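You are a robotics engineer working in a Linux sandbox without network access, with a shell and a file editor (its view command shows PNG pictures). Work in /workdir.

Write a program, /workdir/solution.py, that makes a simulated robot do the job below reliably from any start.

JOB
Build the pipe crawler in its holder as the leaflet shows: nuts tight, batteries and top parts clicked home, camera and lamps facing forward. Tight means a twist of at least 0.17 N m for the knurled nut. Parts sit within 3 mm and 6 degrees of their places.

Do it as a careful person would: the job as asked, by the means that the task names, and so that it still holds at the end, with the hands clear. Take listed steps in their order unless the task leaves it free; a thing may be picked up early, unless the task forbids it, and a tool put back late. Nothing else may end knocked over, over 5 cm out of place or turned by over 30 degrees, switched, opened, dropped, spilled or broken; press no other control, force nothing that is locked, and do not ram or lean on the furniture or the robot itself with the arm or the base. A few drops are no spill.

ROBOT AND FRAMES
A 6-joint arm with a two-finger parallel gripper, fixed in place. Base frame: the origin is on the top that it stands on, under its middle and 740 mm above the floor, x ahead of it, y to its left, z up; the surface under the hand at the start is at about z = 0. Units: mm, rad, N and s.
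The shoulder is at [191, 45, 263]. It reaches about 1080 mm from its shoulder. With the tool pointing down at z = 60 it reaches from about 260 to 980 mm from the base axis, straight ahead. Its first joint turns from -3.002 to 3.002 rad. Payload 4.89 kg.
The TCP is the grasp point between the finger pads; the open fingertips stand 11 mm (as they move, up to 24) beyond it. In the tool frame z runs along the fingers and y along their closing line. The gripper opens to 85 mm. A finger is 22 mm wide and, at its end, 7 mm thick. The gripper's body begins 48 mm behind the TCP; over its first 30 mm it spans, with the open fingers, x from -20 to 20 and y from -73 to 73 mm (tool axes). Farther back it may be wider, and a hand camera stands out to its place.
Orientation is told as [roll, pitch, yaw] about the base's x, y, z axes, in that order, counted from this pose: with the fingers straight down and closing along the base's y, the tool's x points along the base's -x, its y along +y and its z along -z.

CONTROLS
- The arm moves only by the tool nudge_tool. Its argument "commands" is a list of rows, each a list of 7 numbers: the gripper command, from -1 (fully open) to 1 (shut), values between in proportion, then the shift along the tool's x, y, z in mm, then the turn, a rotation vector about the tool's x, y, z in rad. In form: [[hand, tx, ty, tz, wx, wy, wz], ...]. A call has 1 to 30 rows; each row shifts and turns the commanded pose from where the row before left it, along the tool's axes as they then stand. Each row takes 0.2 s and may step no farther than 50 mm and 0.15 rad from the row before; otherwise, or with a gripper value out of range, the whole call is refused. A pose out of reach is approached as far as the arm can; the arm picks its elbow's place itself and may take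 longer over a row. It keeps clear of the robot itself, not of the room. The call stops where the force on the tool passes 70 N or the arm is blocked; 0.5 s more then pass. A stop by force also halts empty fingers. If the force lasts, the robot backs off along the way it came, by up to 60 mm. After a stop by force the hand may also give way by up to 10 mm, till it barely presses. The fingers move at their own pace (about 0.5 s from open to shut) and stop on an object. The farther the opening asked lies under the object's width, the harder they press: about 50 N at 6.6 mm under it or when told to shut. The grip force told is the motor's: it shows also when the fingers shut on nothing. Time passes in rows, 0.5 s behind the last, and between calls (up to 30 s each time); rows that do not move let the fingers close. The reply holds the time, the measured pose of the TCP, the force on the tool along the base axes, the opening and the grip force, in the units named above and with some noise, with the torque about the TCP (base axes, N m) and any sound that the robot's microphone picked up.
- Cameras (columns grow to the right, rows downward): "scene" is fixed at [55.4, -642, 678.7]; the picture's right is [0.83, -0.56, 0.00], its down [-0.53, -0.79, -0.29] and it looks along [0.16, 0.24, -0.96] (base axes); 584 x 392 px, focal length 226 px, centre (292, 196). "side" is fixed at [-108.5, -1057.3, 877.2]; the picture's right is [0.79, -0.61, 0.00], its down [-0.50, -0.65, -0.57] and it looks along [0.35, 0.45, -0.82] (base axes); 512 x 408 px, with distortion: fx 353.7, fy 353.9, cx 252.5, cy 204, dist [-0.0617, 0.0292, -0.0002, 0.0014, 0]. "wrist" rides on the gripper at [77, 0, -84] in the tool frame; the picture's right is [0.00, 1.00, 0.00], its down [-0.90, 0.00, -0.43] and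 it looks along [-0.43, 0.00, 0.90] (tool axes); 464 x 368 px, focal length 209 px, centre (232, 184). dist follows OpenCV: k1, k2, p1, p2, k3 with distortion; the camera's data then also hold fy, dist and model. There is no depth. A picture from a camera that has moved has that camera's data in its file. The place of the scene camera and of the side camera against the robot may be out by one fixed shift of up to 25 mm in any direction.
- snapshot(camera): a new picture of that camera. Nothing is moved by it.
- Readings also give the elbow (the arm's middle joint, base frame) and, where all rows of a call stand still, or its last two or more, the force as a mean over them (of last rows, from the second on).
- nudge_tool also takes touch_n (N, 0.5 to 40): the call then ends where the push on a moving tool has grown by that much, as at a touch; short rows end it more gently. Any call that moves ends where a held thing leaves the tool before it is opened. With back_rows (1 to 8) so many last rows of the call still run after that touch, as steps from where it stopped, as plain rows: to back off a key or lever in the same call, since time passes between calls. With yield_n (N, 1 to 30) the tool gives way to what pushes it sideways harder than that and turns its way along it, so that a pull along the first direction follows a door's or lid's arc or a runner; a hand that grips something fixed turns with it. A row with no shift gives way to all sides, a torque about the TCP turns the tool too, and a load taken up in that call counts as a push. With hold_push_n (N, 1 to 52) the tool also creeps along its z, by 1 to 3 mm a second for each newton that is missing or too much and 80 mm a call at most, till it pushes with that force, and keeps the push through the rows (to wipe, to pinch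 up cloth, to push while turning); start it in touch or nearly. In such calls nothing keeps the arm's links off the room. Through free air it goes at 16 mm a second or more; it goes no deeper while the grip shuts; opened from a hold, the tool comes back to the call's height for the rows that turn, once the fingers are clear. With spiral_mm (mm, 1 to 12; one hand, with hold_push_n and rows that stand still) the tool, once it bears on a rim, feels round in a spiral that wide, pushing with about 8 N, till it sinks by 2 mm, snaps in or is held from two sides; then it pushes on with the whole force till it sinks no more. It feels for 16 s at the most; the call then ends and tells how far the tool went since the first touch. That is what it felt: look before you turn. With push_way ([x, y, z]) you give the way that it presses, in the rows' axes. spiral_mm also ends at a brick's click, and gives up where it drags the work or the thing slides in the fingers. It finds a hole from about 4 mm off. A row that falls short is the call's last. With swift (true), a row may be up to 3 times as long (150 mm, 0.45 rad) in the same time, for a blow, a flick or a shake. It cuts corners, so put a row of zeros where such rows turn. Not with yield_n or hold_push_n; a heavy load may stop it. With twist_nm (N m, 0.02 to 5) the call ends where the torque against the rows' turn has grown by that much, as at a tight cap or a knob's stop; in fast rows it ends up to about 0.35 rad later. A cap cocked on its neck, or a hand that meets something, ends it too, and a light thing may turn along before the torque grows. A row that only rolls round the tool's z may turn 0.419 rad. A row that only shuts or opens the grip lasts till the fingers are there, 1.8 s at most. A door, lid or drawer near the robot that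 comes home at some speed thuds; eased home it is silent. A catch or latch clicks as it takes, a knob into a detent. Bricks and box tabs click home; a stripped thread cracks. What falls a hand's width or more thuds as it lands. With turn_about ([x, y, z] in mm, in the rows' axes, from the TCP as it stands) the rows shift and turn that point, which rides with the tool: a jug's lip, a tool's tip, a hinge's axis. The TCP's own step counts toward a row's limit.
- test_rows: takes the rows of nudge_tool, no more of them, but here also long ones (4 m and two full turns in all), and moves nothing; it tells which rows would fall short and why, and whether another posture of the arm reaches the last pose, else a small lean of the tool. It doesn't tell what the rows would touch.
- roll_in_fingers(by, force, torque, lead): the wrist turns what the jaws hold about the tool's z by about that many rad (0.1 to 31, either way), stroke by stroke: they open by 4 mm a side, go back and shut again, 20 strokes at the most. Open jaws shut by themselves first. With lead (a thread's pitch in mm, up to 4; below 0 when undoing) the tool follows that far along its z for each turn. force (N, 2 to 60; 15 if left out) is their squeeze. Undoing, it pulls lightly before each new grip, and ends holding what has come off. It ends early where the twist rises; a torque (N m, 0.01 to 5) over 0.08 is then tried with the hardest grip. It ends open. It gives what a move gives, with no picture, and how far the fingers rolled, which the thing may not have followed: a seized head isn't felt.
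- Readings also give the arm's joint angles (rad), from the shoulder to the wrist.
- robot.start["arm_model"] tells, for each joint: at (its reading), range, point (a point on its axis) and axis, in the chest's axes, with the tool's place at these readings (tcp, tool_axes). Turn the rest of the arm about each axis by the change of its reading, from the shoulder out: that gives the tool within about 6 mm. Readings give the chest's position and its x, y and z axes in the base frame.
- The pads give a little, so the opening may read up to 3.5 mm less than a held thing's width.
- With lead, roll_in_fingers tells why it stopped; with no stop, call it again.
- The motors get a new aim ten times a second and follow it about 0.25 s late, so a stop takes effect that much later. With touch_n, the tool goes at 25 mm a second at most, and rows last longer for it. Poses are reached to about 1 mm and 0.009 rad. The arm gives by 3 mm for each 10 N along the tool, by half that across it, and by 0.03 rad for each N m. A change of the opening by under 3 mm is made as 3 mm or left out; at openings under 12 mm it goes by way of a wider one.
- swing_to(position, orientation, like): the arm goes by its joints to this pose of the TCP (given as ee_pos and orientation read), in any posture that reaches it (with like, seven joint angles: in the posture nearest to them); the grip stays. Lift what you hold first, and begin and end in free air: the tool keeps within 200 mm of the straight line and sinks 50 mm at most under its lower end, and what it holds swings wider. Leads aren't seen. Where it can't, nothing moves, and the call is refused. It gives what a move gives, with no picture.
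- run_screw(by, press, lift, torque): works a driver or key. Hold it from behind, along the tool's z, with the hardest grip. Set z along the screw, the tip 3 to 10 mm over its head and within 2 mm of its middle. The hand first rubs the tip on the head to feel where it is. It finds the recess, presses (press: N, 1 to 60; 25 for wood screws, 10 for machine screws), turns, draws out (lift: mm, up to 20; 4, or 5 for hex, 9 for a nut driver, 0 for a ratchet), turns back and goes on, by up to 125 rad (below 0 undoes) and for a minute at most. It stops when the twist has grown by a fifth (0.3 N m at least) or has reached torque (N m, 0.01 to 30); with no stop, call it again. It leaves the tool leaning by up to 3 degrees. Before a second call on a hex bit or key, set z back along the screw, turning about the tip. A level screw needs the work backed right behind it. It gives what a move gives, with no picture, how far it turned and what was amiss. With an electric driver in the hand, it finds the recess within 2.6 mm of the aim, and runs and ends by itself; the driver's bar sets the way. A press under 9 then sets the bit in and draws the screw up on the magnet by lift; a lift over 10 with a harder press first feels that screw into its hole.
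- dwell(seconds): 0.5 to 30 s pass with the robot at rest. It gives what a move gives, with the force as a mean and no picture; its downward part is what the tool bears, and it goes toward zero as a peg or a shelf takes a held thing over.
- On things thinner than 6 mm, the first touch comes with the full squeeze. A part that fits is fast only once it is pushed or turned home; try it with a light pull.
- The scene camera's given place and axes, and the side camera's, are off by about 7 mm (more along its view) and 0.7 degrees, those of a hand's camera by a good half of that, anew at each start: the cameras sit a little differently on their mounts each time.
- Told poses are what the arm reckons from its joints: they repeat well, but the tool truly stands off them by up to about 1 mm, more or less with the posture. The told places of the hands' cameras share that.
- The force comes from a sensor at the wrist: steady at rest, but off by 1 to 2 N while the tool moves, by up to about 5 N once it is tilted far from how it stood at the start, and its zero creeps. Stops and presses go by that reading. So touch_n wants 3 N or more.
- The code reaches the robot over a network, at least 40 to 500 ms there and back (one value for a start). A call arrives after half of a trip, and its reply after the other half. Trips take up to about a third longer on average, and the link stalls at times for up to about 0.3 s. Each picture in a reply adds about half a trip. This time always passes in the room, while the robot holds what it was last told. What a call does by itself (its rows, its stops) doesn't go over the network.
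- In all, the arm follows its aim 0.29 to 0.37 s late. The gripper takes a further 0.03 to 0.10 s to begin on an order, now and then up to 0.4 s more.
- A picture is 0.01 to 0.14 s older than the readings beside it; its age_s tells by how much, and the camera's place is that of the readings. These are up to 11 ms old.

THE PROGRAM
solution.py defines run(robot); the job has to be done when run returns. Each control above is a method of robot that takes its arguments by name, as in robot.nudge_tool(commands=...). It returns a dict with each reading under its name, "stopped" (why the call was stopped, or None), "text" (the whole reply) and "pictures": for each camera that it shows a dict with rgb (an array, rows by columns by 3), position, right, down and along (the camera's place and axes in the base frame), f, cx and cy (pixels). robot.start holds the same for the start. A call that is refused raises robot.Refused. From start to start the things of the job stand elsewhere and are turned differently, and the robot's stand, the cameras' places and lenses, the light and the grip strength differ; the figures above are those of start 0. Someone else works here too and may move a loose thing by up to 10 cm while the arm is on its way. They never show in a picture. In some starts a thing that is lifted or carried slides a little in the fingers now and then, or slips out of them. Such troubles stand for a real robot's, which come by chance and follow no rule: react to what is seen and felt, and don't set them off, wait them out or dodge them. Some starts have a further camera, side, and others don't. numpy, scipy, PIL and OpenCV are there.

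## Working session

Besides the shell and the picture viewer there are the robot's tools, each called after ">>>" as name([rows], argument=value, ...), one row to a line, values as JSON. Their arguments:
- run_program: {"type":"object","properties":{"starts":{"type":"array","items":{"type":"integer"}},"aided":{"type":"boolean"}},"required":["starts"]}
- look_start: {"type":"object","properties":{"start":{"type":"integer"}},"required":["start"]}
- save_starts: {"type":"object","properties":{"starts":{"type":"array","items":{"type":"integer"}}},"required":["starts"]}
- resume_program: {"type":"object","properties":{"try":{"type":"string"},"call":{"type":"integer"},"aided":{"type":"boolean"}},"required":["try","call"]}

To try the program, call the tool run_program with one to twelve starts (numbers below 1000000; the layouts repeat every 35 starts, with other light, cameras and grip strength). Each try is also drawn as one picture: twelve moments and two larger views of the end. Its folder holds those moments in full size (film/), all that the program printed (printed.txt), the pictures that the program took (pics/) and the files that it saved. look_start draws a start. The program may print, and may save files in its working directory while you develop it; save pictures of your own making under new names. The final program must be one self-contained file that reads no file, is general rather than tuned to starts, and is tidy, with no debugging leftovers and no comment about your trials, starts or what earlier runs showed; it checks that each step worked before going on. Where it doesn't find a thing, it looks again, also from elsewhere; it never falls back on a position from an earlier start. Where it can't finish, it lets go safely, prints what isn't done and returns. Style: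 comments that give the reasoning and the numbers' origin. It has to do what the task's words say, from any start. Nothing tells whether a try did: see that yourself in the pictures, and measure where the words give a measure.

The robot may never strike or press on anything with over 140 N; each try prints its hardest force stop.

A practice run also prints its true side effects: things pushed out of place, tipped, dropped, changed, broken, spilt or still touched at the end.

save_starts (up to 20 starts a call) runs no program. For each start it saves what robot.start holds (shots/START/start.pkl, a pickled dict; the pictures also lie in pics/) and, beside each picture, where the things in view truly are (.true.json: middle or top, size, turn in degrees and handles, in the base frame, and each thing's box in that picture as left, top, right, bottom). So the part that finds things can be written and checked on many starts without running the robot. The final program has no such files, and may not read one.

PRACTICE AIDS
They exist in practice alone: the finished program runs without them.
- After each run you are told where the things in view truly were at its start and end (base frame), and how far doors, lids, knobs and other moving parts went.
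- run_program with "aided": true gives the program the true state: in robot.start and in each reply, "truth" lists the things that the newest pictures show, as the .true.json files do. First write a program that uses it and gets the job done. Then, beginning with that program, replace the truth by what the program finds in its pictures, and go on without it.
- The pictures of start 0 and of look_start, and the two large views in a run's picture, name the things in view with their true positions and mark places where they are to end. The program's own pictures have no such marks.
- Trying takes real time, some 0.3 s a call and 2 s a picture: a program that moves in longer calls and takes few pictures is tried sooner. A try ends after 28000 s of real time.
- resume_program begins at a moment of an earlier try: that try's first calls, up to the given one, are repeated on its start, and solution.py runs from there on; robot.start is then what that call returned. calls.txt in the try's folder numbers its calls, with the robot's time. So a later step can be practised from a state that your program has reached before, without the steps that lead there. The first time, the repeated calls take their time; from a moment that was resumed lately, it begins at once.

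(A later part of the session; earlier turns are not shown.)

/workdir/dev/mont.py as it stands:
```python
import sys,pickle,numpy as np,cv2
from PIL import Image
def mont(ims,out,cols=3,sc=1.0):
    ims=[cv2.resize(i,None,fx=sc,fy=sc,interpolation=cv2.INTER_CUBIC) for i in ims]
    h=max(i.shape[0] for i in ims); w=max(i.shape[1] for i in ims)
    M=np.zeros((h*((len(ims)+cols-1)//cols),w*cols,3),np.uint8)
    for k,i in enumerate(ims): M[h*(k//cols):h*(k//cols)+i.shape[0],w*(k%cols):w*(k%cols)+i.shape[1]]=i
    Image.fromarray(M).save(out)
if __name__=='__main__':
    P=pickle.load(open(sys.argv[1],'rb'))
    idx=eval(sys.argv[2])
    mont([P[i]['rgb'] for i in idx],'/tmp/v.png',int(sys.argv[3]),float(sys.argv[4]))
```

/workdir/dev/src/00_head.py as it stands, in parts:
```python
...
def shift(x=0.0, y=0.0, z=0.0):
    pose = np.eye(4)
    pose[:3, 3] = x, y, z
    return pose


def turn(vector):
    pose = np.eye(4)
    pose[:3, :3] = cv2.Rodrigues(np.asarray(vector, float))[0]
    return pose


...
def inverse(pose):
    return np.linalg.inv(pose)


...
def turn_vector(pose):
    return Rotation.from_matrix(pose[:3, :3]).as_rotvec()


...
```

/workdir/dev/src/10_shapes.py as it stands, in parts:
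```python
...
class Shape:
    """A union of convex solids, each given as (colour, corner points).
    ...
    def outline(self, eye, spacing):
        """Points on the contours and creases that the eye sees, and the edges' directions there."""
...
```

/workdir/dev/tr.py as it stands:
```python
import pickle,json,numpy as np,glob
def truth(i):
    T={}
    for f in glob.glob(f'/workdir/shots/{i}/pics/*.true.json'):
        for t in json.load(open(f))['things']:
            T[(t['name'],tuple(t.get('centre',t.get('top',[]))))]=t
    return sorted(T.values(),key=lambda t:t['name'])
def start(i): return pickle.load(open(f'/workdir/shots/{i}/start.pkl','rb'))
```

```bash
cd /workdir; cat dev/t1.py; python3 dev/t1.py; cat dev/measure.py; ls -la /tmp/v.png
```

```text
import pickle,sys,time
for f in ('00_head','10_shapes','30_arm'): exec(open(f'/workdir/dev/src/{f}.py').read())
from tr import *
from mont import mont
R0=np.diag([-1.,1,-1])
A=Arm(start(0)); print(vars(A))
for i in (0,1,2,19):
    s=start(i); T=shift(*s['ee_pos']); T[:3,:3]=Rotation.from_euler('xyz',s['orientation']).as_matrix()@R0
    q=A.solve(T); print(q.round(3),s['joint angles'],angle_between(A.orientation(q),T))
P=pickle.load(open('/workdir/runs/003_start0/pics.pkl','rb'))
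for k in (4,9,13):
    T=shift(*P[k]['ee'][0]); T[:3,:3]=P[k]['ee'][1]; q=A.solve(T,-.1); print(q.round(3),angle_between(A.orientation(q),T))
print(len(hand_balls(40)))
import measure as M
cal=np.array([-0.2517,0.301,-2.8082,0.003,0.0093,-0.0034])
out=[]
PP=pickle.load(open('/workdir/runs/005_start0/pics.pkl','rb'))
for p in [PP[i] for i in (0,2,5)]:
    g=float(p['name'][3:]); C,c=M.rel(p,cal,p['ee'][1],p['ee'][0]); im=cv2.resize((255*(p['rgb']/255)**.6).astype(np.uint8),None,fx=2,fy=2)
    for S in finger_solids(g):
        u=M.proj(p,C,c,S); cv2.polylines(im,[cv2.convexHull(((u+.5)*2).astype(np.int32))],True,(0,255,0))
    out.append(im[300:])
def ov(p,S,T):
    C,c=M.rel(p,cal,T[:3,:3],T[:3,3]); pts,_=S.outline(c,2); im=cv2.resize((255*(p['rgb']/255)**.6).astype(np.uint8),None,fx=2,fy=2)
    for a in (M.proj(p,C,c,pts)+.5)*2: cv2.circle(im,tuple(a.astype(int).tolist()),1,(0,255,0),-1)
    return im
out.append(ov(P[1],LEAFLET,shift(565,-300)@turn(-88*DEG*Z)@shift(0,-96.5))[:436])
P4=pickle.load(open('/workdir/runs/004_start0/pics.pkl','rb'))
H=shift(269.54,-518.96)@turn(-90*DEG*Z)
out.append(ov(P4[11],HULL_IN_HOLDER,H)[:436]); out.append(ov(PP[12],HULL_IN_HOLDER,H)[100:536])
mont(out,'/tmp/v.png',2)
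# bin corners by triangulation: top corners from two cameras
{'origin': array([ 6.020e+01, -1.000e-01,  2.629e+02]), 'upper': np.float64(425.0766403039744), 'fore': np.float64(392.0785969357758), 'offset': np.float64(134.10528), 'link': np.float64(99.97510999999997), 'tool': np.float64(241.98807999999997)}
[-1.243  0.123  1.776  1.898  1.571 -1.241] [-1.243, 0.124, 0.0, 1.775, 1.899, 1.569, -1.241] 0.0
[-1.165 -0.072  2.075  2.003  1.571 -1.167] [-1.166, -0.072, 0.0, 2.075, 2.004, 1.571, -1.168] 0.0
[ 0.281 -0.194  1.977  1.781  1.57   0.281] [0.281, -0.194, 0.0, 1.976, 1.782, 1.571, 0.281] 0.0
[-1.683 -0.082  1.899  1.816  1.571 -1.681] [-1.682, -0.082, 0.0, 1.897, 1.817, 1.571, -1.681] 0.0
[-1.417  0.648  2.42   3.552  0.326  2.072] 0.0
[-1.537  0.809  2.206  3.109  0.291  1.671] 0.0
[-1.557  0.796  2.218  3.028  0.473  1.584] 0.0
1023
import numpy as np, cv2, pickle, itertools, sys
from scipy.spatial import ConvexHull
from scipy.spatial.transform import Rotation as Rot
from scipy.optimize import least_squares
from mont import mont
D=np.radians
def rv(v): return Rot.from_rotvec(v).as_matrix()
def rz(a): return rv([0,0,a])
def rx(a): return rv([a,0,0])
def ry(a): return rv([0,a,0])
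def box(x0,x1,y0,y1,z0,z1,r=0):
    if not r: return np.array(list(itertools.product((x0,x1),(y0,y1),(z0,z1))),float)
    c=np.array([x0+x1,y0+y1,z0+z1])/2; h=np.array([x1-x0,y1-y0,z1-z0])/2-r
    d=np.array([v for v in itertools.product(range(4),repeat=3) if sum(v)==3],float); d/=np.linalg.norm(d,axis=1)[:,None]
    return np.vstack([c+np.array(s)*(h+r*d) for s in itertools.product((-1,1),repeat=3)])
def ring(ax,a,r,c=(0,0),n=24):
    t=np.arange(n)*2*np.pi/n
    return np.insert(np.c_[c[0]+r*np.cos(t),c[1]+r*np.sin(t)],ax,a,axis=1)
def cyl(ax,a0,a1,r,c=(0,0),r1=None): return np.vstack([ring(ax,a0,r,c),ring(ax,a1,r if r1 is None else r1,c)])
def rect(x0,x1,y0,y1,z): return np.array([[x0,y0,z],[x1,y0,z],[x1,y1,z],[x0,y1,z]],float)
class Model:
    def __init__(s,solids,marks=()):
        s.planes=[];A=[];B=[];N1=[];N2=[]
        for V in solids:
            H=ConvexHull(V); s.planes.append(np.unique(H.equations.round(5),axis=0))
            for k in range(3):
                i=np.arange(len(H.simplices)); j=H.neighbors[:,k]
                m=(i<j)&((H.equations[i,:3]*H.equations[j,:3]).sum(1)<.9999)
                A.append(V[H.simplices[m,(k+1)%3]]);B.append(V[H.simplices[m,(k+2)%3]]);N1.append(H.equations[i[m],:3]);N2.append(H.equations[j[m],:3])
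        ns=sum(map(len,A))
        for P,n in marks:
            A.append(P);B.append(np.roll(P,1,0));N1.append(np.tile(n,(len(P),1)));N2.append(N1[-1])
        s.A,s.B,s.N1,s.N2=map(np.vstack,(A,B,N1,N2))
        s.sharp=(s.N1*s.N2).sum(1)<.6; s.sharp[ns:]=True
    def active(s,eye):
        f1=((eye-s.A)*s.N1).sum(1)>0; f2=((eye-s.A)*s.N2).sum(1)>0
        return (f1^f2)|(f1&f2&s.sharp)
    def samples(s,eye,sp=1.):
        m=s.active(eye); A,B=s.A[m],s.B[m]
        n=np.maximum(1,(np.linalg.norm(B-A,axis=1)/sp).astype(int))
        e=np.repeat(np.arange(len(A)),n); t=(np.arange(n.sum())-np.repeat(np.cumsum(n)-n,n)+.5)/n[e]
        X=A[e]+(B-A)[e]*t[:,None]; T=(B-A)[e]; T/=np.linalg.norm(T,axis=1)[:,None]
        v=~hidden(X,eye,s.planes)
        return X[v],T[v]
def hidden(X,eye,planes,grow=-.1):
    h=np.zeros(len(X),bool)
    for P in planes:
        a=X@P[:,:3].T+P[:,3]-grow; b=P[:,:3]@eye+P[:,3]-grow
        with np.errstate(all='ignore'): t=a/(a-b)
        lo=np.where((a>0)&(b<=0),t,0).max(1); hi=np.where((a<=0)&(b>0),t,1).min(1)
        h|=(lo<hi)&~((a>0)&(b>0)).any(1)
    return h
def cam(P,cal):
    C=np.array([P['right'],P['down'],P['along']]).T
    return C@rv(cal[3:6]),P['position']+C@cal[:3]
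def proj(P,C,c,X):
    Y=(X-c)@C; return Y[:,:2]/Y[:,2:]*P['f']+[P['cx']-.5,P['cy']-.5]
def rel(P,cal,R,p):
    C,c=cam(P,cal); return R.T@C,R.T@(c-p)
def gmask():
    m=np.zeros((368,464),np.uint8)
    L=np.array([[0,280],[75,275],[115,225],[135,215],[162,215],[164,255],[135,320],[232,320],[232,368],[0,368]])
    cv2.fillPoly(m,[L],1); cv2.fillPoly(m,[np.c_[462-L[:,0],L[:,1]]],1); return m
GM=gmask()
def find(P,M,C,c,rng):
    X,T=M.samples(c); u=proj(P,C,c,X); t=proj(P,C,c,X+T*.1)-u; t/=np.linalg.norm(t,axis=1)[:,None]+1e-9; n=np.c_[-t[:,1],t[:,0]]
    ok=(u[:,0]>3)&(u[:,0]<460)&(u[:,1]>3)&(u[:,1]<364); u,n,t=u[ok],n[ok],t[ok]
    ok=GM[u[:,1].astype(int),u[:,0].astype(int)]==0; u,n,t=u[ok],n[ok],t[ok]
    s=np.arange(-rng-1,rng+1.01,.25); im=P['rgb'].astype(np.float32)
    pr=0
    for k in(-1,0,1):
        g=(u[:,None]+n[:,None]*s[None,:,None]+k*t[:,None]).astype(np.float32); pr=pr+cv2.remap(im,g[...,0],g[...,1],cv2.INTER_CUBIC)/3
    G=np.linalg.norm(pr[:,6:]-pr[:,:-6],axis=2); s=s[3:-3]
    pk=(G[:,1:-1]>=G[:,2:])&(G[:,1:-1]>G[:,:-2]); sc=G[:,1:-1]*pk*np.exp(-.5*(s[1:-1]/rng)**2)
    j=sc.argmax(1)+1; i=np.arange(len(u)); a,b,d=G[i,j-1],G[i,j],G[i,j+1]
    off=s[j]+.25*.5*(a-d)/(a-2*b+d-1e-9); ok=sc.max(1)>14
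    return (u+n*off[:,None])[ok],n[ok]
def dist(P,M,C,c,q,n):
    m=M.active(c); a=proj(P,C,c,M.A[m]); b=proj(P,C,c,M.B[m]); d=b-a; L=np.linalg.norm(d,axis=1)+1e-9; d/=L[:,None]
    w=q[:,None]-a; t=np.clip((w*d).sum(2),0,L); e=w-t[...,None]*d
    j=(np.linalg.norm(e,axis=2)+6*np.abs(n@d.T)).argmin(1); return (e[np.arange(len(q)),j]*n).sum(1)
def fit(Ps,build,dims,free,R0,p0,cal,fitcal=False,dof=(0,1,5),rngs=(8,5,3,2,1.5),prior=.3):
    dims=dict(dims); cal=np.array(cal,float); R,p=R0,np.array(p0,float); d0=np.array([dims[k] for k in free])
    for it,rng in enumerate(rngs):
        M=build(**dims); Q=[find(P,M,*rel(P,cal,R,p),rng) for P in Ps]
        fr=free if it>0 else []
        def un(x):
            v=np.zeros(6); v[list(dof)]=x[:len(dof)]; d=dict(dims); k=len(dof)
            for f in fr: d[f]=dims[f]+x[k]; k+=1
            return rv(v[3:]/50)@R,p+v[:3],d,cal+(x[k:]*[1,1,1,.01,.01,.01] if fitcal else 0)
        def res(x):
            R1,p1,d,c1=un(x); M=build(**d)
            return np.concatenate([dist(P,M,*rel(P,c1,R1,p1),*q) for P,q in zip(Ps,Q)]+[prior*(np.array([d[k] for k in free])-d0)])
        x=np.zeros(len(dof)+len(fr)+6*fitcal)
        for _ in range(3):
            r=res(x); J=np.array([np.clip((res(x+e*.02)-r)/.02,-8,8) for e in np.eye(len(x))]).T; w=1/(1+(r/(rng/4))**2)
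            x-=np.linalg.solve((J.T*w)@J+np.eye(len(x))*.3,(J.T*w)@r)
        R,p,dims,cal=un(x)
    print('p',p.round(2),'eul',Rot.from_matrix(R@R0.T).as_rotvec(degrees=True).round(2),'med',np.median(np.abs(r)).round(3),{k:round(float(v),2) for k,v in dims.items()},cal.round(4) if fitcal else '')
    return R,p,dims,cal
def draw(P,M,R,p,cal,sc=5,half=55):
    C,c=rel(P,cal,R,p); X,T=M.samples(c,.7); u=proj(P,C,c,X)
    im=cv2.resize((255*(P['rgb']/255)**.7).astype(np.uint8),None,fx=sc,fy=sc,interpolation=cv2.INTER_CUBIC)
    for a in (u+.5)*sc-.5: cv2.circle(im,tuple(np.round(a).astype(int).tolist()),1 if sc>3 else 0,(0,255,0),-1)
    m=((u.min(0)+u.max(0))/2*sc).astype(int); h=int(half*sc)
    return im[max(0,m[1]-h):m[1]+h,max(0,m[0]-h):m[0]+h]
UP=np.array([0,0,1.])
def hull(L,W,top,mx,my,bc,bx,by,ac,ax,ay,sw,sc,sr,st,px,py,pz):
    S=[box(-L,L,-W,W,22,top),box(-px,px,-py,py,0,pz)]+[cyl(2,top,st,sr,(s*sc,0)) for s in(-1,1)]
    K=[(rect(-mx,mx,-my,my,top),UP)]
    for s in(-1,1):
        K+=[(rect(s*bc-bx,s*bc+bx,-by,by,top),UP),(rect(s*ac-ax,s*ac+ax,-ay,ay,top),UP),(rect(s*ac-sw,s*ac+sw,ay,W,top),UP),(rect(s*ac-sw,s*ac+sw,-W,-ay,top),UP)]
    return Model(S,K)
HD=dict(L=110,W=29,top=44,mx=18,my=19,bc=36,bx=13,by=19,ac=77,ax=11,ay=19,sw=4.5,sc=58,sr=3,st=82,px=45,py=55,pz=4)
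if __name__=='__main__':
    PP=pickle.load(open('/workdir/runs/004_start0/pics.pkl','rb'))
    Ps=PP[:7]
    R,p,d,cal=fit(Ps,hull,HD,[k for k in HD if k not in('L',)],rz(D(-90)),[270,-520,0],np.zeros(6),True,rngs=(10,8,5,3,2,1.5))
    mont([draw(P,hull(**d),R,p,cal,2.6,175) for P in Ps[:4]],'/tmp/v.png',2)
-rw-r--r-- 1 agent agent 2159332 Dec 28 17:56 /tmp/v.png
```

View /tmp/v.png

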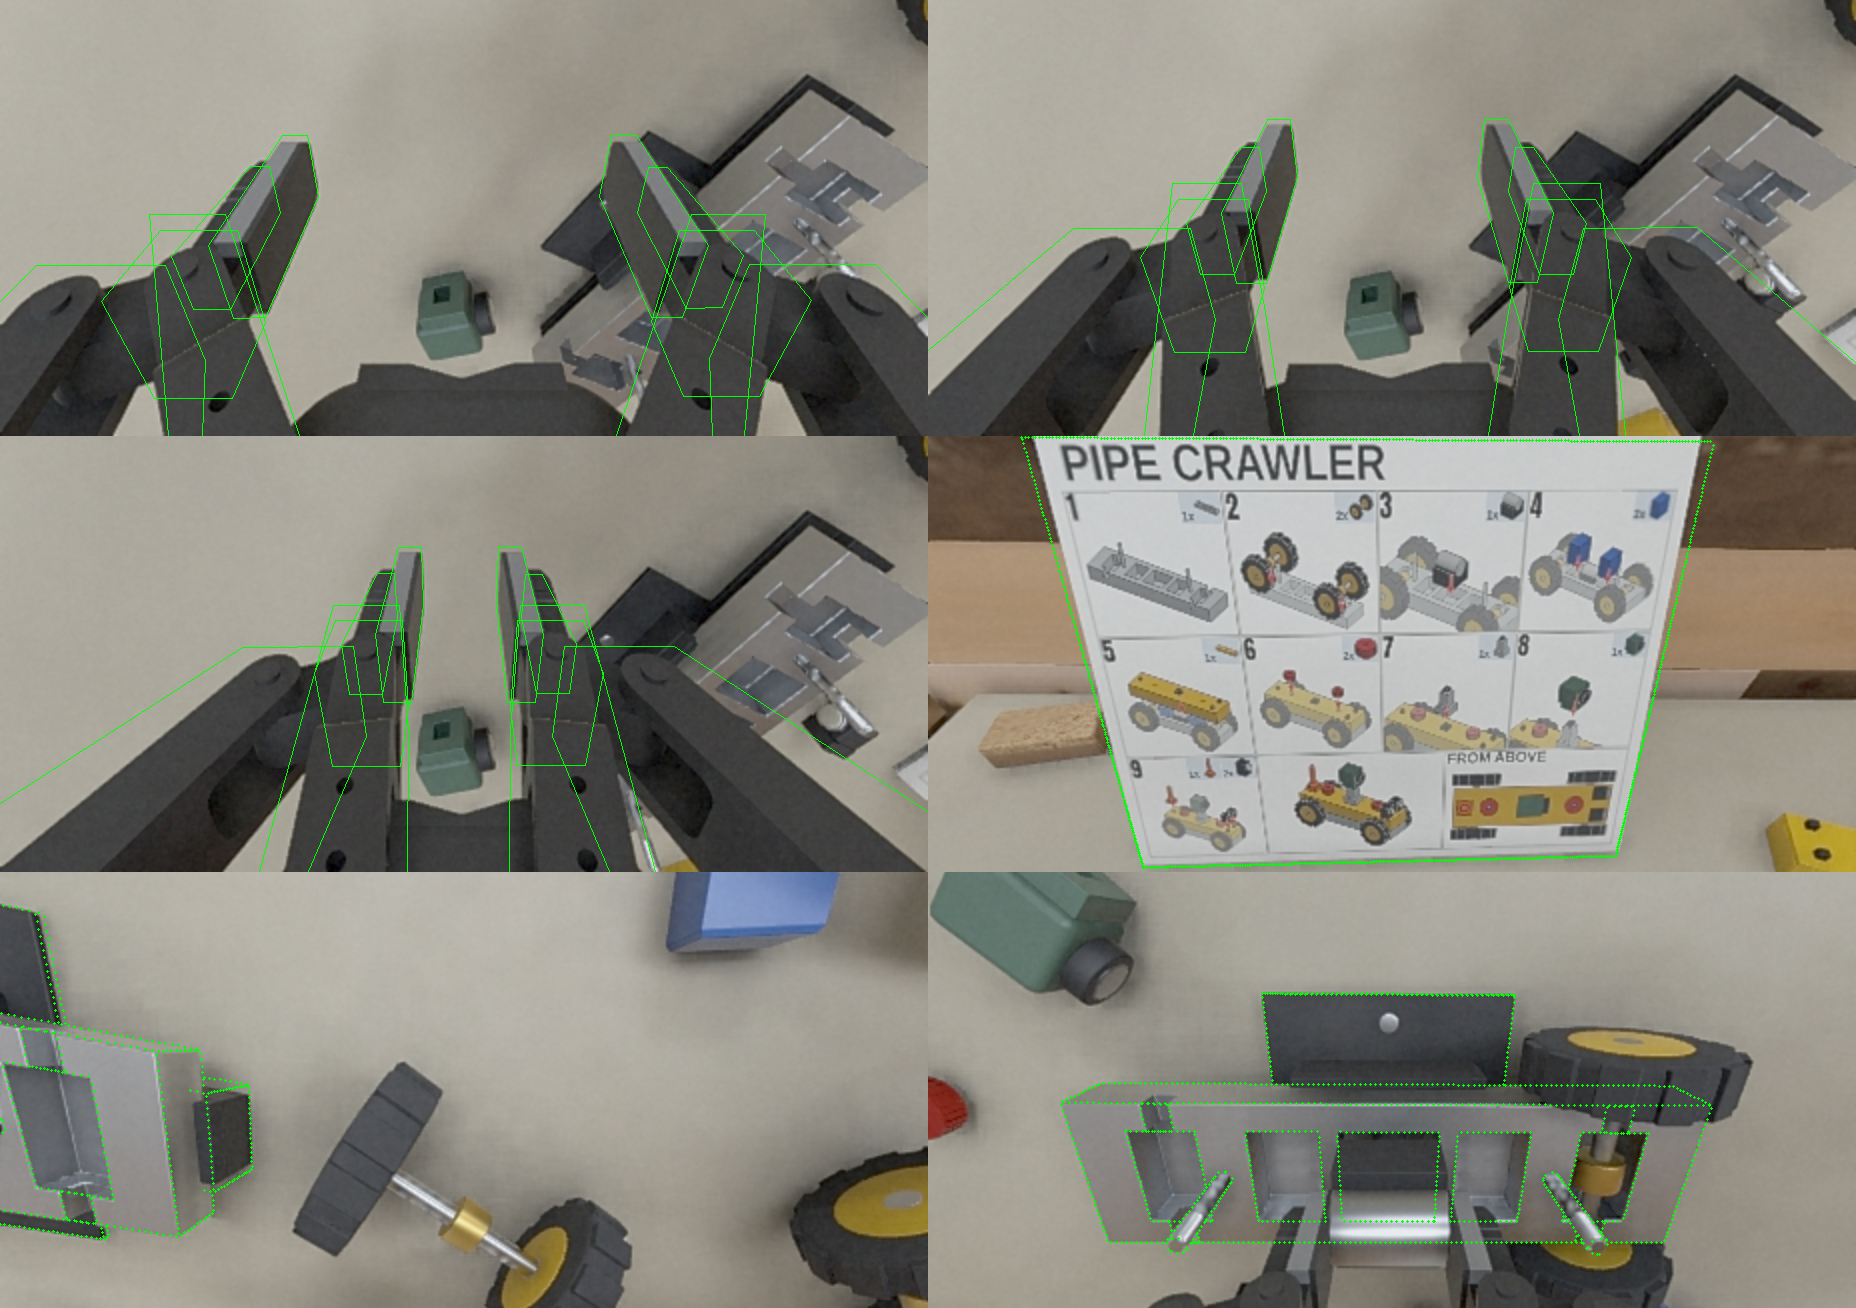

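View /workdir/start0/pics/000_side.png

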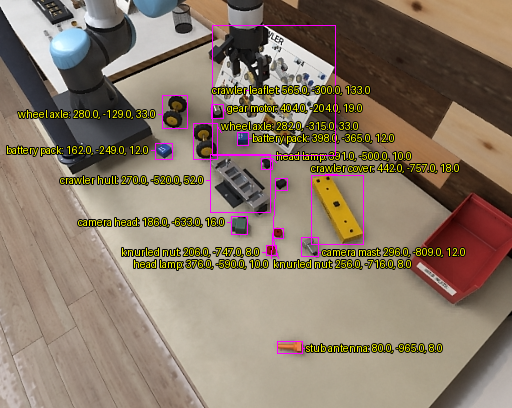

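```bash
cd /workdir; ls runs/005_start0; cat shots/0/pics/000_side.true.json | head -c 1500; echo
cat dev/src/00_head.py > solution.py; cat >> solution.py <<'EOF'
def run(robot):
    def pose(r):
        T=shift(*r['ee_pos']); T[:3,:3]=Rotation.from_euler('xyz',r['orientation']).as_matrix()@np.diag([-1.,1,-1]); return T
    S={'aim':pose(robot.start)}
    def go(name,rows,**k):
        for r in rows: S['aim']=S['aim']@shift(*r[:3])@turn(r[3:])
        o=robot.nudge_tool(commands=[[-1]+[float(x) for x in r] for r in rows],**k)
        E=inverse(S['aim'])@pose(o)
        print(name.ljust(26),E[:3,3].round(2),(turn_vector(E)*1000).round(0),o['t'],o['stopped'])
    z=[0]*6
    go('zero',[z])
    go('x 30',[[30,0,0,0,0,0]]); go('zero',[z]); go('zero',[z]*3)
    for i in range(5): go('x .4',[[.4,0,0,0,0,0]])
    for i in range(6): go('x -.4',[[-.4,0,0,0,0,0]])
    go('y 3',[[0,3,0,0,0,0]]); go('y 1.5',[[0,1.5,0,0,0,0]]); go('y -3',[[0,-3,0,0,0,0]]); go('y -1.5',[[0,-1.5,0,0,0,0]])
    go('z 20 in 4',[[0,0,5,0,0,0]]*4)
    go('z 10 +x.5',[[.25,0,5,0,0,0]]*2)
    go('z 10 +x.5',[[.25,0,5,0,0,0]]*2)
    go('z 10 -x.5',[[-.25,0,5,0,0,0]]*2)
    go('z 10 +y.5',[[0,.25,5,0,0,0]]*2)
    go('z 10 -y.5',[[0,-.25,5,0,0,0]]*2)
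    go('roll .3',[[0,0,0,0,0,.1]]*3)
    for i in range(4): go('roll .004',[[0,0,0,0,0,.004]])
    go('z 10',[[0,0,5,0,0,0]]*2)
    go('roll -.3',[[0,0,0,0,0,-.1]]*3)
    go('z 10',[[0,0,5,0,0,0]]*2)
    go('z 10 roll .004',[[0,0,5,0,0,.002]]*2)
    go('tilt .2',[[0,0,0,0,.1,0]]*2); go('tilt -.2',[[0,0,0,0,-.1,0]]*2)
    go('z -10',[[0,0,-5,0,0,0]]*2)
    go('fast y',[[0,45,0,0,0,0]]*4); go('zero',[z])
    go('fast -y eased',[[0,-s,0,0,0,0] for s in (20,45,45,40,20,10)]); go('zero',[z])
    go('z 30 touch',[[0,0,5,0,0,0]]*6,touch_n=5)
    go('z -30',[[0,0,-15,0,0,0]]*2)
    go('wiggle',[[3,3,0,0,0,0],[-5,-5,0,0,0,0],[2,2,0,0,0,0]])
    go('z 30',[[0,0,10,0,0,0]]*3)
EOF
```

```text
calls.txt
film.png
pics.pkl
printed.txt
solution.py
{"time_s": 0.0, "things": [{"name": "wheel axle", "centre": [282.0, -315.0, 33.0], "size": [66.0, 97.0, 66.0], "yaw": -26.0, "tilt": 0, "foot_top_z": [0.0, 66.0], "box": [193, 123, 217, 159]}, {"name": "wheel axle", "centre": [280.0, -129.0, 33.0], "size": [66.0, 97.0, 66.0], "yaw": -43.0, "tilt": 0, "foot_top_z": [0.0, 66.0], "box": [162, 95, 187, 128]}, {"name": "gear motor", "centre": [404.0, -204.0, 19.0], "size": [34.0, 36.0, 37.0], "yaw": -112.0, "tilt": 0, "foot_top_z": [0.0, 37.0], "box": [211, 104, 223, 118]}, {"name": "crawler cover", "centre": [442.0, -757.0, 18.0], "size": [220.0, 58.0, 35.0], "yaw": 70.0, "tilt": 0, "foot_top_z": [0.0, 35.0], "box": [311, 175, 363, 244]}, {"name": "battery pack", "centre": [162.0, -249.0, 12.0], "size": [24.0, 36.0, 37.0], "yaw": 12.0, "tilt": 90, "foot_top_z": [0.0, 24.0], "box": [155, 143, 172, 159]}, {"name": "knurled nut", "centre": [256.0, -716.0, 8.0], "size": [25.0, 25.0, 15.0], "yaw": -70.0, "tilt": 0, "foot_top_z": [0.0, 15.0], "box": [273, 228, 283, 238]}, {"name": "battery pack", "centre":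 [398.0, -365.0, 12.0], "size": [24.0, 36.0, 37.0], "yaw": -35.0, "tilt": 90, "foot_top_z": [0.0, 24.0], "box": [237, 132, 248, 145]}, {"name": "knurled nut", "centre": [206.0, -747.0, 8.0], "size": [25.0, 25.0, 15.0], "yaw": 58.0, "tilt": 0, "foot_top_z": [0.0, 15.0], "box": [266, 245, 276, 255]}, {"name": "camera mast", "centre": [296.0, -809.0, 12.0], "size": [28.0, 28.0, 48.0], "yaw": -97.0, "tilt": 101, "foot_top_z": [-6.0, 30.0]
```

>>> run_program(starts=[0], aided=true)

```text
start 0: the program ran to its end; ended at 63 s after 45 calls; force stops 0; side effects: none; picture: runs/006_start0/film.png
truly, at the start (base frame, mm): wheel axle middle [282.0, -315.0, 33.0], turned -26.0 degrees; wheel axle middle [280.0, -129.0, 33.0], turned -43.0 degrees; gear motor middle [404.0, -204.0, 19.0], turned -112.0 degrees; crawler cover middle [442.0, -757.0, 18.0], turned 70.0 degrees; battery pack middle [162.0, -249.0, 12.0], turned 12.0 degrees; knurled nut middle [256.0, -716.0, 8.0], turned -70.0 degrees; battery pack middle [398.0, -365.0, 12.0], turned -35.0 degrees; knurled nut middle [206.0, -747.0, 8.0], turned 58.0 degrees; camera mast middle [296.0, -809.0, 12.0], turned -97.0 degrees; camera head middle [186.0, -633.0, 16.0], turned 47.0 degrees; head lamp middle [391.0, -500.0, 10.0], turned -178.0 degrees; head lamp middle [376.0, -590.0, 10.0], turned 89.0 degrees; stub antenna middle [80.0, -965.0, 8.0], turned 138.0 degrees; crawler hull middle [270.0, -520.0, 52.0], turned -90.0 degrees; crawler leaflet middle [565.0, -300.0, 133.0], turned -88.0 degrees
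truly, at the end (base frame, mm): wheel axle middle [282.0, -315.0, 33.0], turned -26.0 degrees; wheel axle middle [280.0, -129.0, 33.0], turned -43.0 degrees; gear motor middle [404.0, -204.0, 19.0], turned -112.0 degrees; crawler cover middle [442.0, -757.0, 18.0], turned 70.0 degrees; battery pack middle [162.0, -249.0, 12.0], turned 12.0 degrees; knurled nut middle [256.0, -716.0, 8.0], turned -70.0 degrees; battery pack middle [398.0, -365.0, 12.0], turned -35.0 degrees; knurled nut middle [206.0, -747.0, 8.0], turned 58.0 degrees; camera mast middle [296.0, -809.0, 12.0], turned -97.0 degrees; camera head middle [186.0, -633.0, 16.0], turned 47.0 degrees; head lamp middle [391.0, -500.0, 10.0], turned -178.0 degrees; head lamp middle [376.0, -590.0, 10.0], turned 89.0 degrees; stub antenna middle [80.0, -965.0, 8.0], turned 138.0 degrees; crawler hull middle [270.0, -520.0, 52.0], turned -90.0 degrees; crawler leaflet middle [565.0, -300.0, 133.0], turned -88.0 degrees
.  0. -0.] 12.5 None
x -.4                      [-0.   -0.36  0.2 ] [ 0.  0. -0.] 13.7 None
x -.4                      [ 0.4  -0.36  0.2 ] [ 0.  0. -0.] 14.9 None
x -.4                      [-0.5  -0.16  0.1 ] [ 0.  0. -0.] 16.2 None
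x -.4                      [-0.1  -0.16  0.  ] [ 0. -2. -0.] 17.3 None
x -.4                      [ 0.3  -0.16  0.  ] [ 0.  0. -0.] 18.6 None
y 3                        [-0.69  0.14  0.1 ] [ 0. -2. -0.] 19.8 None
y 1.5                      [-0.19  0.04  0.  ] [ 0. -2. -0.] 21.0 None
y -3                       [-0.1  -0.46  0.4 ] [-2. -0. -0.] 22.2 None
y -1.5                     [-0.3  -0.16  0.6 ] [ 0.  0. -0.] 23.4 None
z 20 in 4                  [-0.5  -0.46  0.2 ] [ 0.  0. -0.] 25.3 None
z 10 +x.5                  [-0.1   0.24  0.5 ] [-2. -0. -0.] 26.7 None
z 10 +x.5                  [-0.7  -0.16  0.7 ] [ 0.  0. -0.] 28.1 None
z 10 -x.5                  [-0.3  -0.26  0.2 ] [ 0.  0. -0.] 29.5 None
z 10 +y.5                  [-0.2  -0.76  0.7 ] [ 0.  0. -0.] 30.9 None
z 10 -y.5                  [-0.2  -0.16  0.4 ] [ 0.  0. -0.] 32.3 None
roll .3                    [-0.14 -0.12  0.4 ] [0. 0. 2.] 34.0 None
roll .004                  [-0.24 -0.09  0.4 ] [ 0.  0. -4.] 35.2 None
roll .004                  [-0.24 -0.09  0.5 ] [ 0.  0. -0.] 36.4 None
roll .004                  [-0.24 -0.09  0.5 ] [ 0.  0. -4.] 37.6 None
roll .004                  [-0.24 -0.09  0.5 ] [0. 0. 2.] 38.9 None
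z 10                       [-0.27 -0.18  0.2 ] [ 0. -2.  2.] 40.4 None
roll -.3                   [-0.1  -0.26  0.7 ] [-0. -2. -3.] 42.0 None
z 10                       [-0.01 -0.46  0.1 ] [-0. -2. -3.] 43.5 None
z 10 roll .004             [-0.01 -0.36  0.5 ] [-0. -2. -7.] 45.0 None
tilt .2                    [-0.51 -0.85 -0.1 ] [ 3. -3.  1.] 46.4 None
tilt -.2                   [-0.49  0.25 -0.2 ] [-0. -2. -1.] 47.9 None
z -10                      [-0.5  -0.15  0.4 ] [-0. -3. -1.] 49.4 None
fast y                     [-0.44  0.19  0.8 ] [-0. -3. -1.] 51.4 None
zero                       [-0.44 -0.21  0.8 ] [-2. -3. -1.] 52.6 None
fast -y eased              [-0.2   0.04  0.7 ] [-2. -3. -1.] 54.9 None
zero                       [-0.39  0.45  0.6 ] [-2. -3. -1.] 56.1 None
z 30 touch                 [-0.39  0.25  0.6 ] [-2. -3. -1.] 58.3 None
z -30                      [-0.4   0.05  0.4 ] [-0. -3. -1.] 59.7 None
wiggle                     [-0.2  -0.06  0.7 ] [-2. -3. -1.] 61.4 None
z 30                       [-0.2   0.04  0.4 ] [-2. -3. -1.] 63.0 None
```

```bash
cd /workdir/dev; cat > t2.py <<'EOF'
exec(open('src/00_head.py').read())
from tr import *
import collections
for i in range(35):
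    s=start(i); T=shift(*s['ee_pos']); T[:3,:3]=Rotation.from_euler('xyz',s['orientation']).as_matrix()@np.diag([-1.,1,-1])
    w=s['pictures']['wrist']; C=shift(*w['position']); C[:3,:3]=np.array([w['right'],w['down'],w['along']]).T
    M=inverse(T)@C
    far=[(t['name'].split()[-1],int(np.hypot(t['centre'][0]-60,t['centre'][1]))) for t in truth(i) if not 270<np.hypot(t['centre'][0]-60,t['centre'][1])<900]
    print(i,[(k,p['rgb'].shape[:2],round(p['f']),p.get('model','')) for k,p in s['pictures'].items()],M[:3,3].round(),M[:3,2].round(2),far)
print(s['pictures']['wrist'].keys())
EOF
python3 t2.py
```

```text
0 [('scene', (392, 584), 226, ''), ('wrist', (368, 464), 209, ''), ('side', (408, 512), 354, 'radial')] [ 76.   1. -84.] [-0.43 -0.    0.9 ] [('pack', 269), ('antenna', 965), ('axle', 255)]
1 [('scene', (392, 584), 254, ''), ('wrist', (368, 464), 209, ''), ('side', (408, 512), 395, 'radial')] [ 76.  -1. -84.] [-0.43  0.    0.9 ] [('pack', 267), ('mast', 994), ('lamp', 969), ('nut', 905)]
2 [('scene', (392, 584), 292, ''), ('wrist', (368, 464), 209, ''), ('side', (408, 512), 360, 'radial')] [ 78.  -1. -85.] [-0.43 -0.    0.9 ] [('mast', 935), ('axle', 217)]
3 [('scene', (392, 584), 261, ''), ('wrist', (368, 464), 209, ''), ('side', (408, 512), 332, 'radial')] [ 77.  -0. -85.] [-0.43 -0.    0.9 ] [('pack', 205)]
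4 [('scene', (392, 584), 206, ''), ('wrist', (368, 464), 209, ''), ('side', (408, 512), 391, 'radial')] [ 76.  -0. -85.] [-0.43 -0.    0.9 ] [('mast', 954), ('cover', 956)]
5 [('scene', (392, 584), 221, ''), ('wrist', (368, 464), 209, ''), ('side', (408, 512), 406, 'radial')] [ 76.   1. -84.] [-0.43  0.    0.9 ] [('cover', 1009), ('lamp', 1016)]
6 [('scene', (392, 584), 227, ''), ('wrist', (368, 464), 209, ''), ('side', (408, 512), 391, 'radial')] [ 78.   1. -85.] [-0.43  0.    0.9 ] [('head', 993)]
7 [('scene', (392, 584), 304, ''), ('wrist', (368, 464), 209, ''), ('side', (408, 512), 441, 'radial')] [ 77.  -0. -84.] [-0.43 -0.    0.9 ] [('mast', 1018), ('antenna', 1024)]
8 [('scene', (392, 584), 217, ''), ('wrist', (368, 464), 209, ''), ('side', (408, 512), 514, 'radial')] [ 78.   1. -84.] [-0.43 -0.    0.9 ] [('cover', 943), ('nut', 920), ('axle', 220)]
9 [('scene', (392, 584), 227, ''), ('wrist', (368, 464), 209, ''), ('side', (408, 512), 486, 'radial')] [ 78.  -1. -84.] [-0.43  0.    0.9 ] [('mast', 1019), ('lamp', 925), ('lamp', 972)]
10 [('scene', (392, 584), 229, ''), ('wrist', (368, 464), 209, ''), ('side', (408, 512), 378, 'radial')] [ 78.  -1. -84.] [-0.43 -0.    0.9 ] [('lamp', 1051), ('lamp', 937), ('nut', 947)]
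11 [('scene', (392, 584), 254, ''), ('wrist', (368, 464), 209, ''), ('side', (408, 512), 514, 'radial')] [ 76.  -0. -85.] [-0.43 -0.    0.9 ] [('cover', 902)]
12 [('scene', (392, 584), 225, ''), ('wrist', (368, 464), 209, ''), ('side', (408, 512), 403, 'radial')] [ 77.  -1. -84.] [-0.43 -0.    0.9 ] [('mast', 997), ('lamp', 1052), ('nut', 972), ('axle', 252)]
13 [('scene', (392, 584), 247, ''), ('wrist', (368, 464), 209, ''), ('side', (408, 512), 450, 'radial')] [ 77.   1. -84.] [-0.43  0.    0.9 ] [('nut', 921)]
14 [('scene', (392, 584), 273, ''), ('wrist', (368, 464), 209, ''), ('side', (408, 512), 418, 'radial')] [ 78.  -1. -84.] [-0.43  0.    0.9 ] [('motor', 236), ('axle', 265)]
15 [('scene', (392, 584), 260, ''), ('wrist', (368, 464), 209, ''), ('side', (408, 512), 401, 'radial')] [ 78.  -1. -84.] [-0.43  0.    0.9 ] [('lamp', 940), ('axle', 248)]
16 [('scene', (392, 584), 292, ''), ('wrist', (368, 464), 209, ''), ('side', (408, 512), 400, 'radial')] [ 78.  -0. -84.] [-0.43 -0.    0.9 ] [('nut', 1039)]
17 [('scene', (392, 584), 205, ''), ('wrist', (368, 464), 209, ''), ('side', (408, 512), 455, 'radial')] [ 76.   0. -85.] [-0.43 -0.    0.9 ] [('axle', 953)]
18 [('scene', (392, 584), 223, ''), ('wrist', (368, 464), 209, ''), ('side', (408, 512), 415, 'radial')] [ 77.   1. -84.] [-0.43 -0.    0.9 ] [('lamp', 989), ('nut', 932)]
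19 [('scene', (392, 584), 274, ''), ('wrist', (368, 464), 209, ''), ('side', (408, 512), 408, 'radial')] [ 77.  -1. -85.] [-0.43  0.    0.9 ] [('mast', 908), ('antenna', 915)]
20 [('scene', (392, 584), 286, ''), ('wrist', (368, 464), 209, ''), ('side', (408, 512), 416, 'radial')] [ 76.   0. -85.] [-0.43 -0.    0.9 ] [('head', 974), ('cover', 951)]
21 [('scene', (392, 584), 223, ''), ('wrist', (368, 464), 209, ''), ('side', (408, 512), 401, 'radial')] [ 76.   0. -85.] [-0.43 -0.    0.9 ] [('lamp', 901), ('antenna', 989)]
22 [('scene', (392, 584), 254, ''), ('wrist', (368, 464), 209, ''), ('side', (408, 512), 373, 'radial')] [ 76.   1. -85.] [-0.43 -0.    0.9 ] [('lamp', 921), ('antenna', 995)]
23 [('scene', (392, 584), 200, ''), ('wrist', (368, 464), 209, ''), ('side', (408, 512), 514, 'radial')] [ 77.  -1. -84.] [-0.43 -0.    0.9 ] [('mast', 249)]
24 [('scene', (392, 584), 240, ''), ('wrist', (368, 464), 209, ''), ('side', (408, 512), 393, 'radial')] [ 77.   1. -85.] [-0.43  0.    0.9 ] [('mast', 987), ('cover', 1027)]
25 [('scene', (392, 584), 221, ''), ('wrist', (368, 464), 209, ''), ('side', (408, 512), 372, 'radial')] [ 76.  -1. -85.] [-0.43 -0.    0.9 ] [('head', 905), ('lamp', 1034), ('nut', 964), ('nut', 930)]
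26 [('scene', (392, 584), 266, ''), ('wrist', (368, 464), 209, ''), ('side', (408, 512), 450, 'radial')] [ 77.  -0. -85.] [-0.43 -0.    0.9 ] [('cover', 919)]
27 [('scene', (392, 584), 275, ''), ('wrist', (368, 464), 209, ''), ('side', (408, 512), 454, 'radial')] [ 77.   1. -84.] [-0.43  0.    0.9 ] [('cover', 923), ('lamp', 930), ('nut', 962), ('nut', 1012)]
28 [('scene', (392, 584), 282, ''), ('wrist', (368, 464), 209, ''), ('side', (408, 512), 375, 'radial')] [ 77.   1. -84.] [-0.43 -0.    0.9 ] [('axle', 258)]
29 [('scene', (392, 584), 295, ''), ('wrist', (368, 464), 209, ''), ('side', (408, 512), 344, 'radial')] [ 77.   1. -84.] [-0.43 -0.    0.9 ] [('mast', 921), ('lamp', 1000), ('antenna', 923)]
30 [('scene', (392, 584), 227, ''), ('wrist', (368, 464), 209, ''), ('side', (408, 512), 405, 'radial')] [ 77.  -1. -85.] [-0.43  0.    0.9 ] [('head', 977), ('lamp', 901), ('lamp', 919), ('nut', 951)]
31 [('scene', (392, 584), 196, ''), ('wrist', (368, 464), 209, ''), ('side', (408, 512), 404, 'radial')] [ 77.  -1. -84.] [-0.43  0.    0.9 ] [('lamp', 951), ('lamp', 950), ('antenna', 901)]
32 [('scene', (392, 584), 224, ''), ('wrist', (368, 464), 209, ''), ('side', (408, 512), 354, 'radial')] [ 77.  -1. -84.] [-0.43 -0.    0.9 ] [('head', 990)]
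33 [('scene', (392, 584), 234, ''), ('wrist', (368, 464), 209, ''), ('side', (408, 512), 452, 'radial')] [ 78.  -1. -84.] [-0.43 -0.    0.9 ] [('mast', 1031), ('cover', 919)]
34 [('scene', (392, 584), 234, ''), ('wrist', (368, 464), 209, ''), ('side', (408, 512), 514, 'radial')] [ 77.  -0. -85.] [-0.43  0.    0.9 ] [('lamp', 919), ('nut', 923), ('antenna', 1039), ('axle', 246)]
dict_keys(['position', 'right', 'down', 'along', 'f', 'cx', 'cy', 'age_s', 'rgb'])
```

```bash
cd /workdir/dev; cat > t3.py <<'EOF'
for f in ('00_head','10_shapes'): exec(open(f'src/{f}.py').read())
from tr import *
from mont import mont
B=Shape([(BLACK,box((-160,160),110,(0,100)))])
out=[]
for i,cam in ((3,'side'),(2,'side'),(8,'scene'),(3,'scene'),(14,'side'),(23,'scene')):
    p=start(i)['pictures'][cam]; C=np.array([p['right'],p['down'],p['along']]).T
    pts,_=B.outline(p['position'],6); q=(pts-p['position'])@C
    K=np.array([[p['f'],0,p['cx']],[0,p.get('fy',p['f']),p['cy']],[0,0,1]])
    u=cv2.projectPoints(q,np.zeros(3),np.zeros(3),K,np.array(p.get('dist',[0.]*5),float))[0][:,0]
    im=cv2.resize((255*(p['rgb']/255)**.6).astype(np.uint8),None,fx=2,fy=2)
    for a in u*2: cv2.circle(im,tuple(a.astype(int).tolist()),1,(0,255,0),-1)
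    m=(u.mean(0)*2).astype(int).clip(200,None); out.append(im[max(0,m[1]-200):m[1]+200,max(0,m[0]-250):m[0]+250])
mont(out,'/tmp/v.png',3)
EOF
python3 t3.py && echo ok
```

```text
Traceback (most recent call last):
  File "/workdir/dev/t3.py", line 14, in <module>
    mont(out,'/tmp/v.png',3)
    ~~~~^^^^^^^^^^^^^^^^^^^^
  File "/workdir/dev/mont.py", line 4, in mont
    ims=[cv2.resize(i,None,fx=sc,fy=sc,interpolation=cv2.INTER_CUBIC) for i in ims]
         ~~~~~~~~~~^^^^^^^^^^^^^^^^^^^^^^^^^^^^^^^^^^^^^^^^^^^^^^^^^^
cv2.error: OpenCV(4.12.0) /io/opencv/modules/imgproc/src/resize.cpp:4208: error: (-215:Assertion failed) !ssize.empty() in function 'resize'
```

View /tmp/v.png

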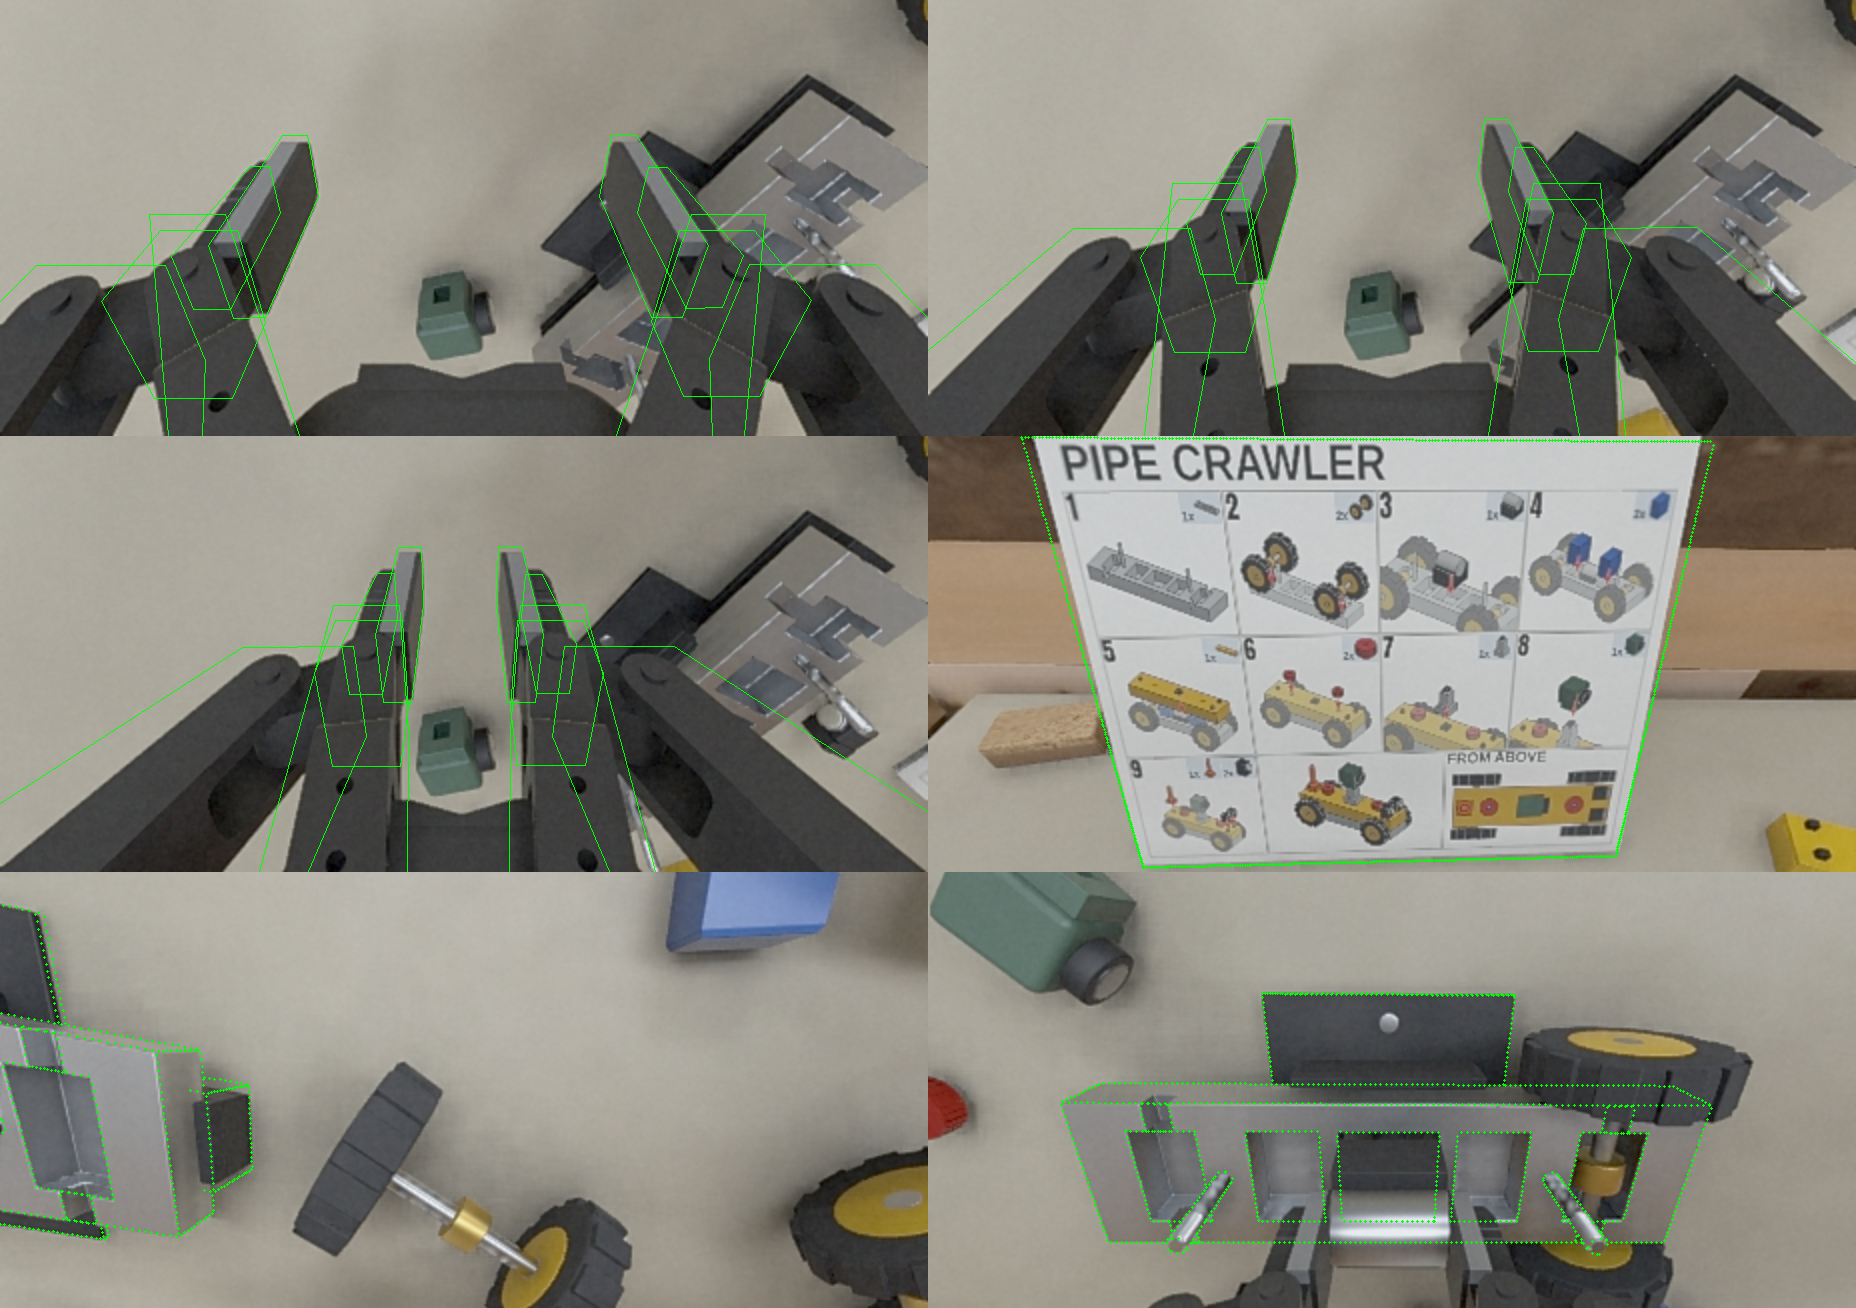

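```bash
cd /workdir/dev; rm -f /tmp/v.png; sed -i 's/m=(u.mean(0)\*2).astype(int).clip(200,None); out.append(.*/out.append(cv2.resize(im,None,fx=.55,fy=.55,interpolation=cv2.INTER_AREA))/' t3.py; sed -i "s/((3,'side').*(23,'scene'))/((3,'side'),(2,'side'),(8,'scene'),(3,'scene'))/; s/png',3)/png',2)/" t3.py; python3 t3.py && echo ok
```

```text
ok
```

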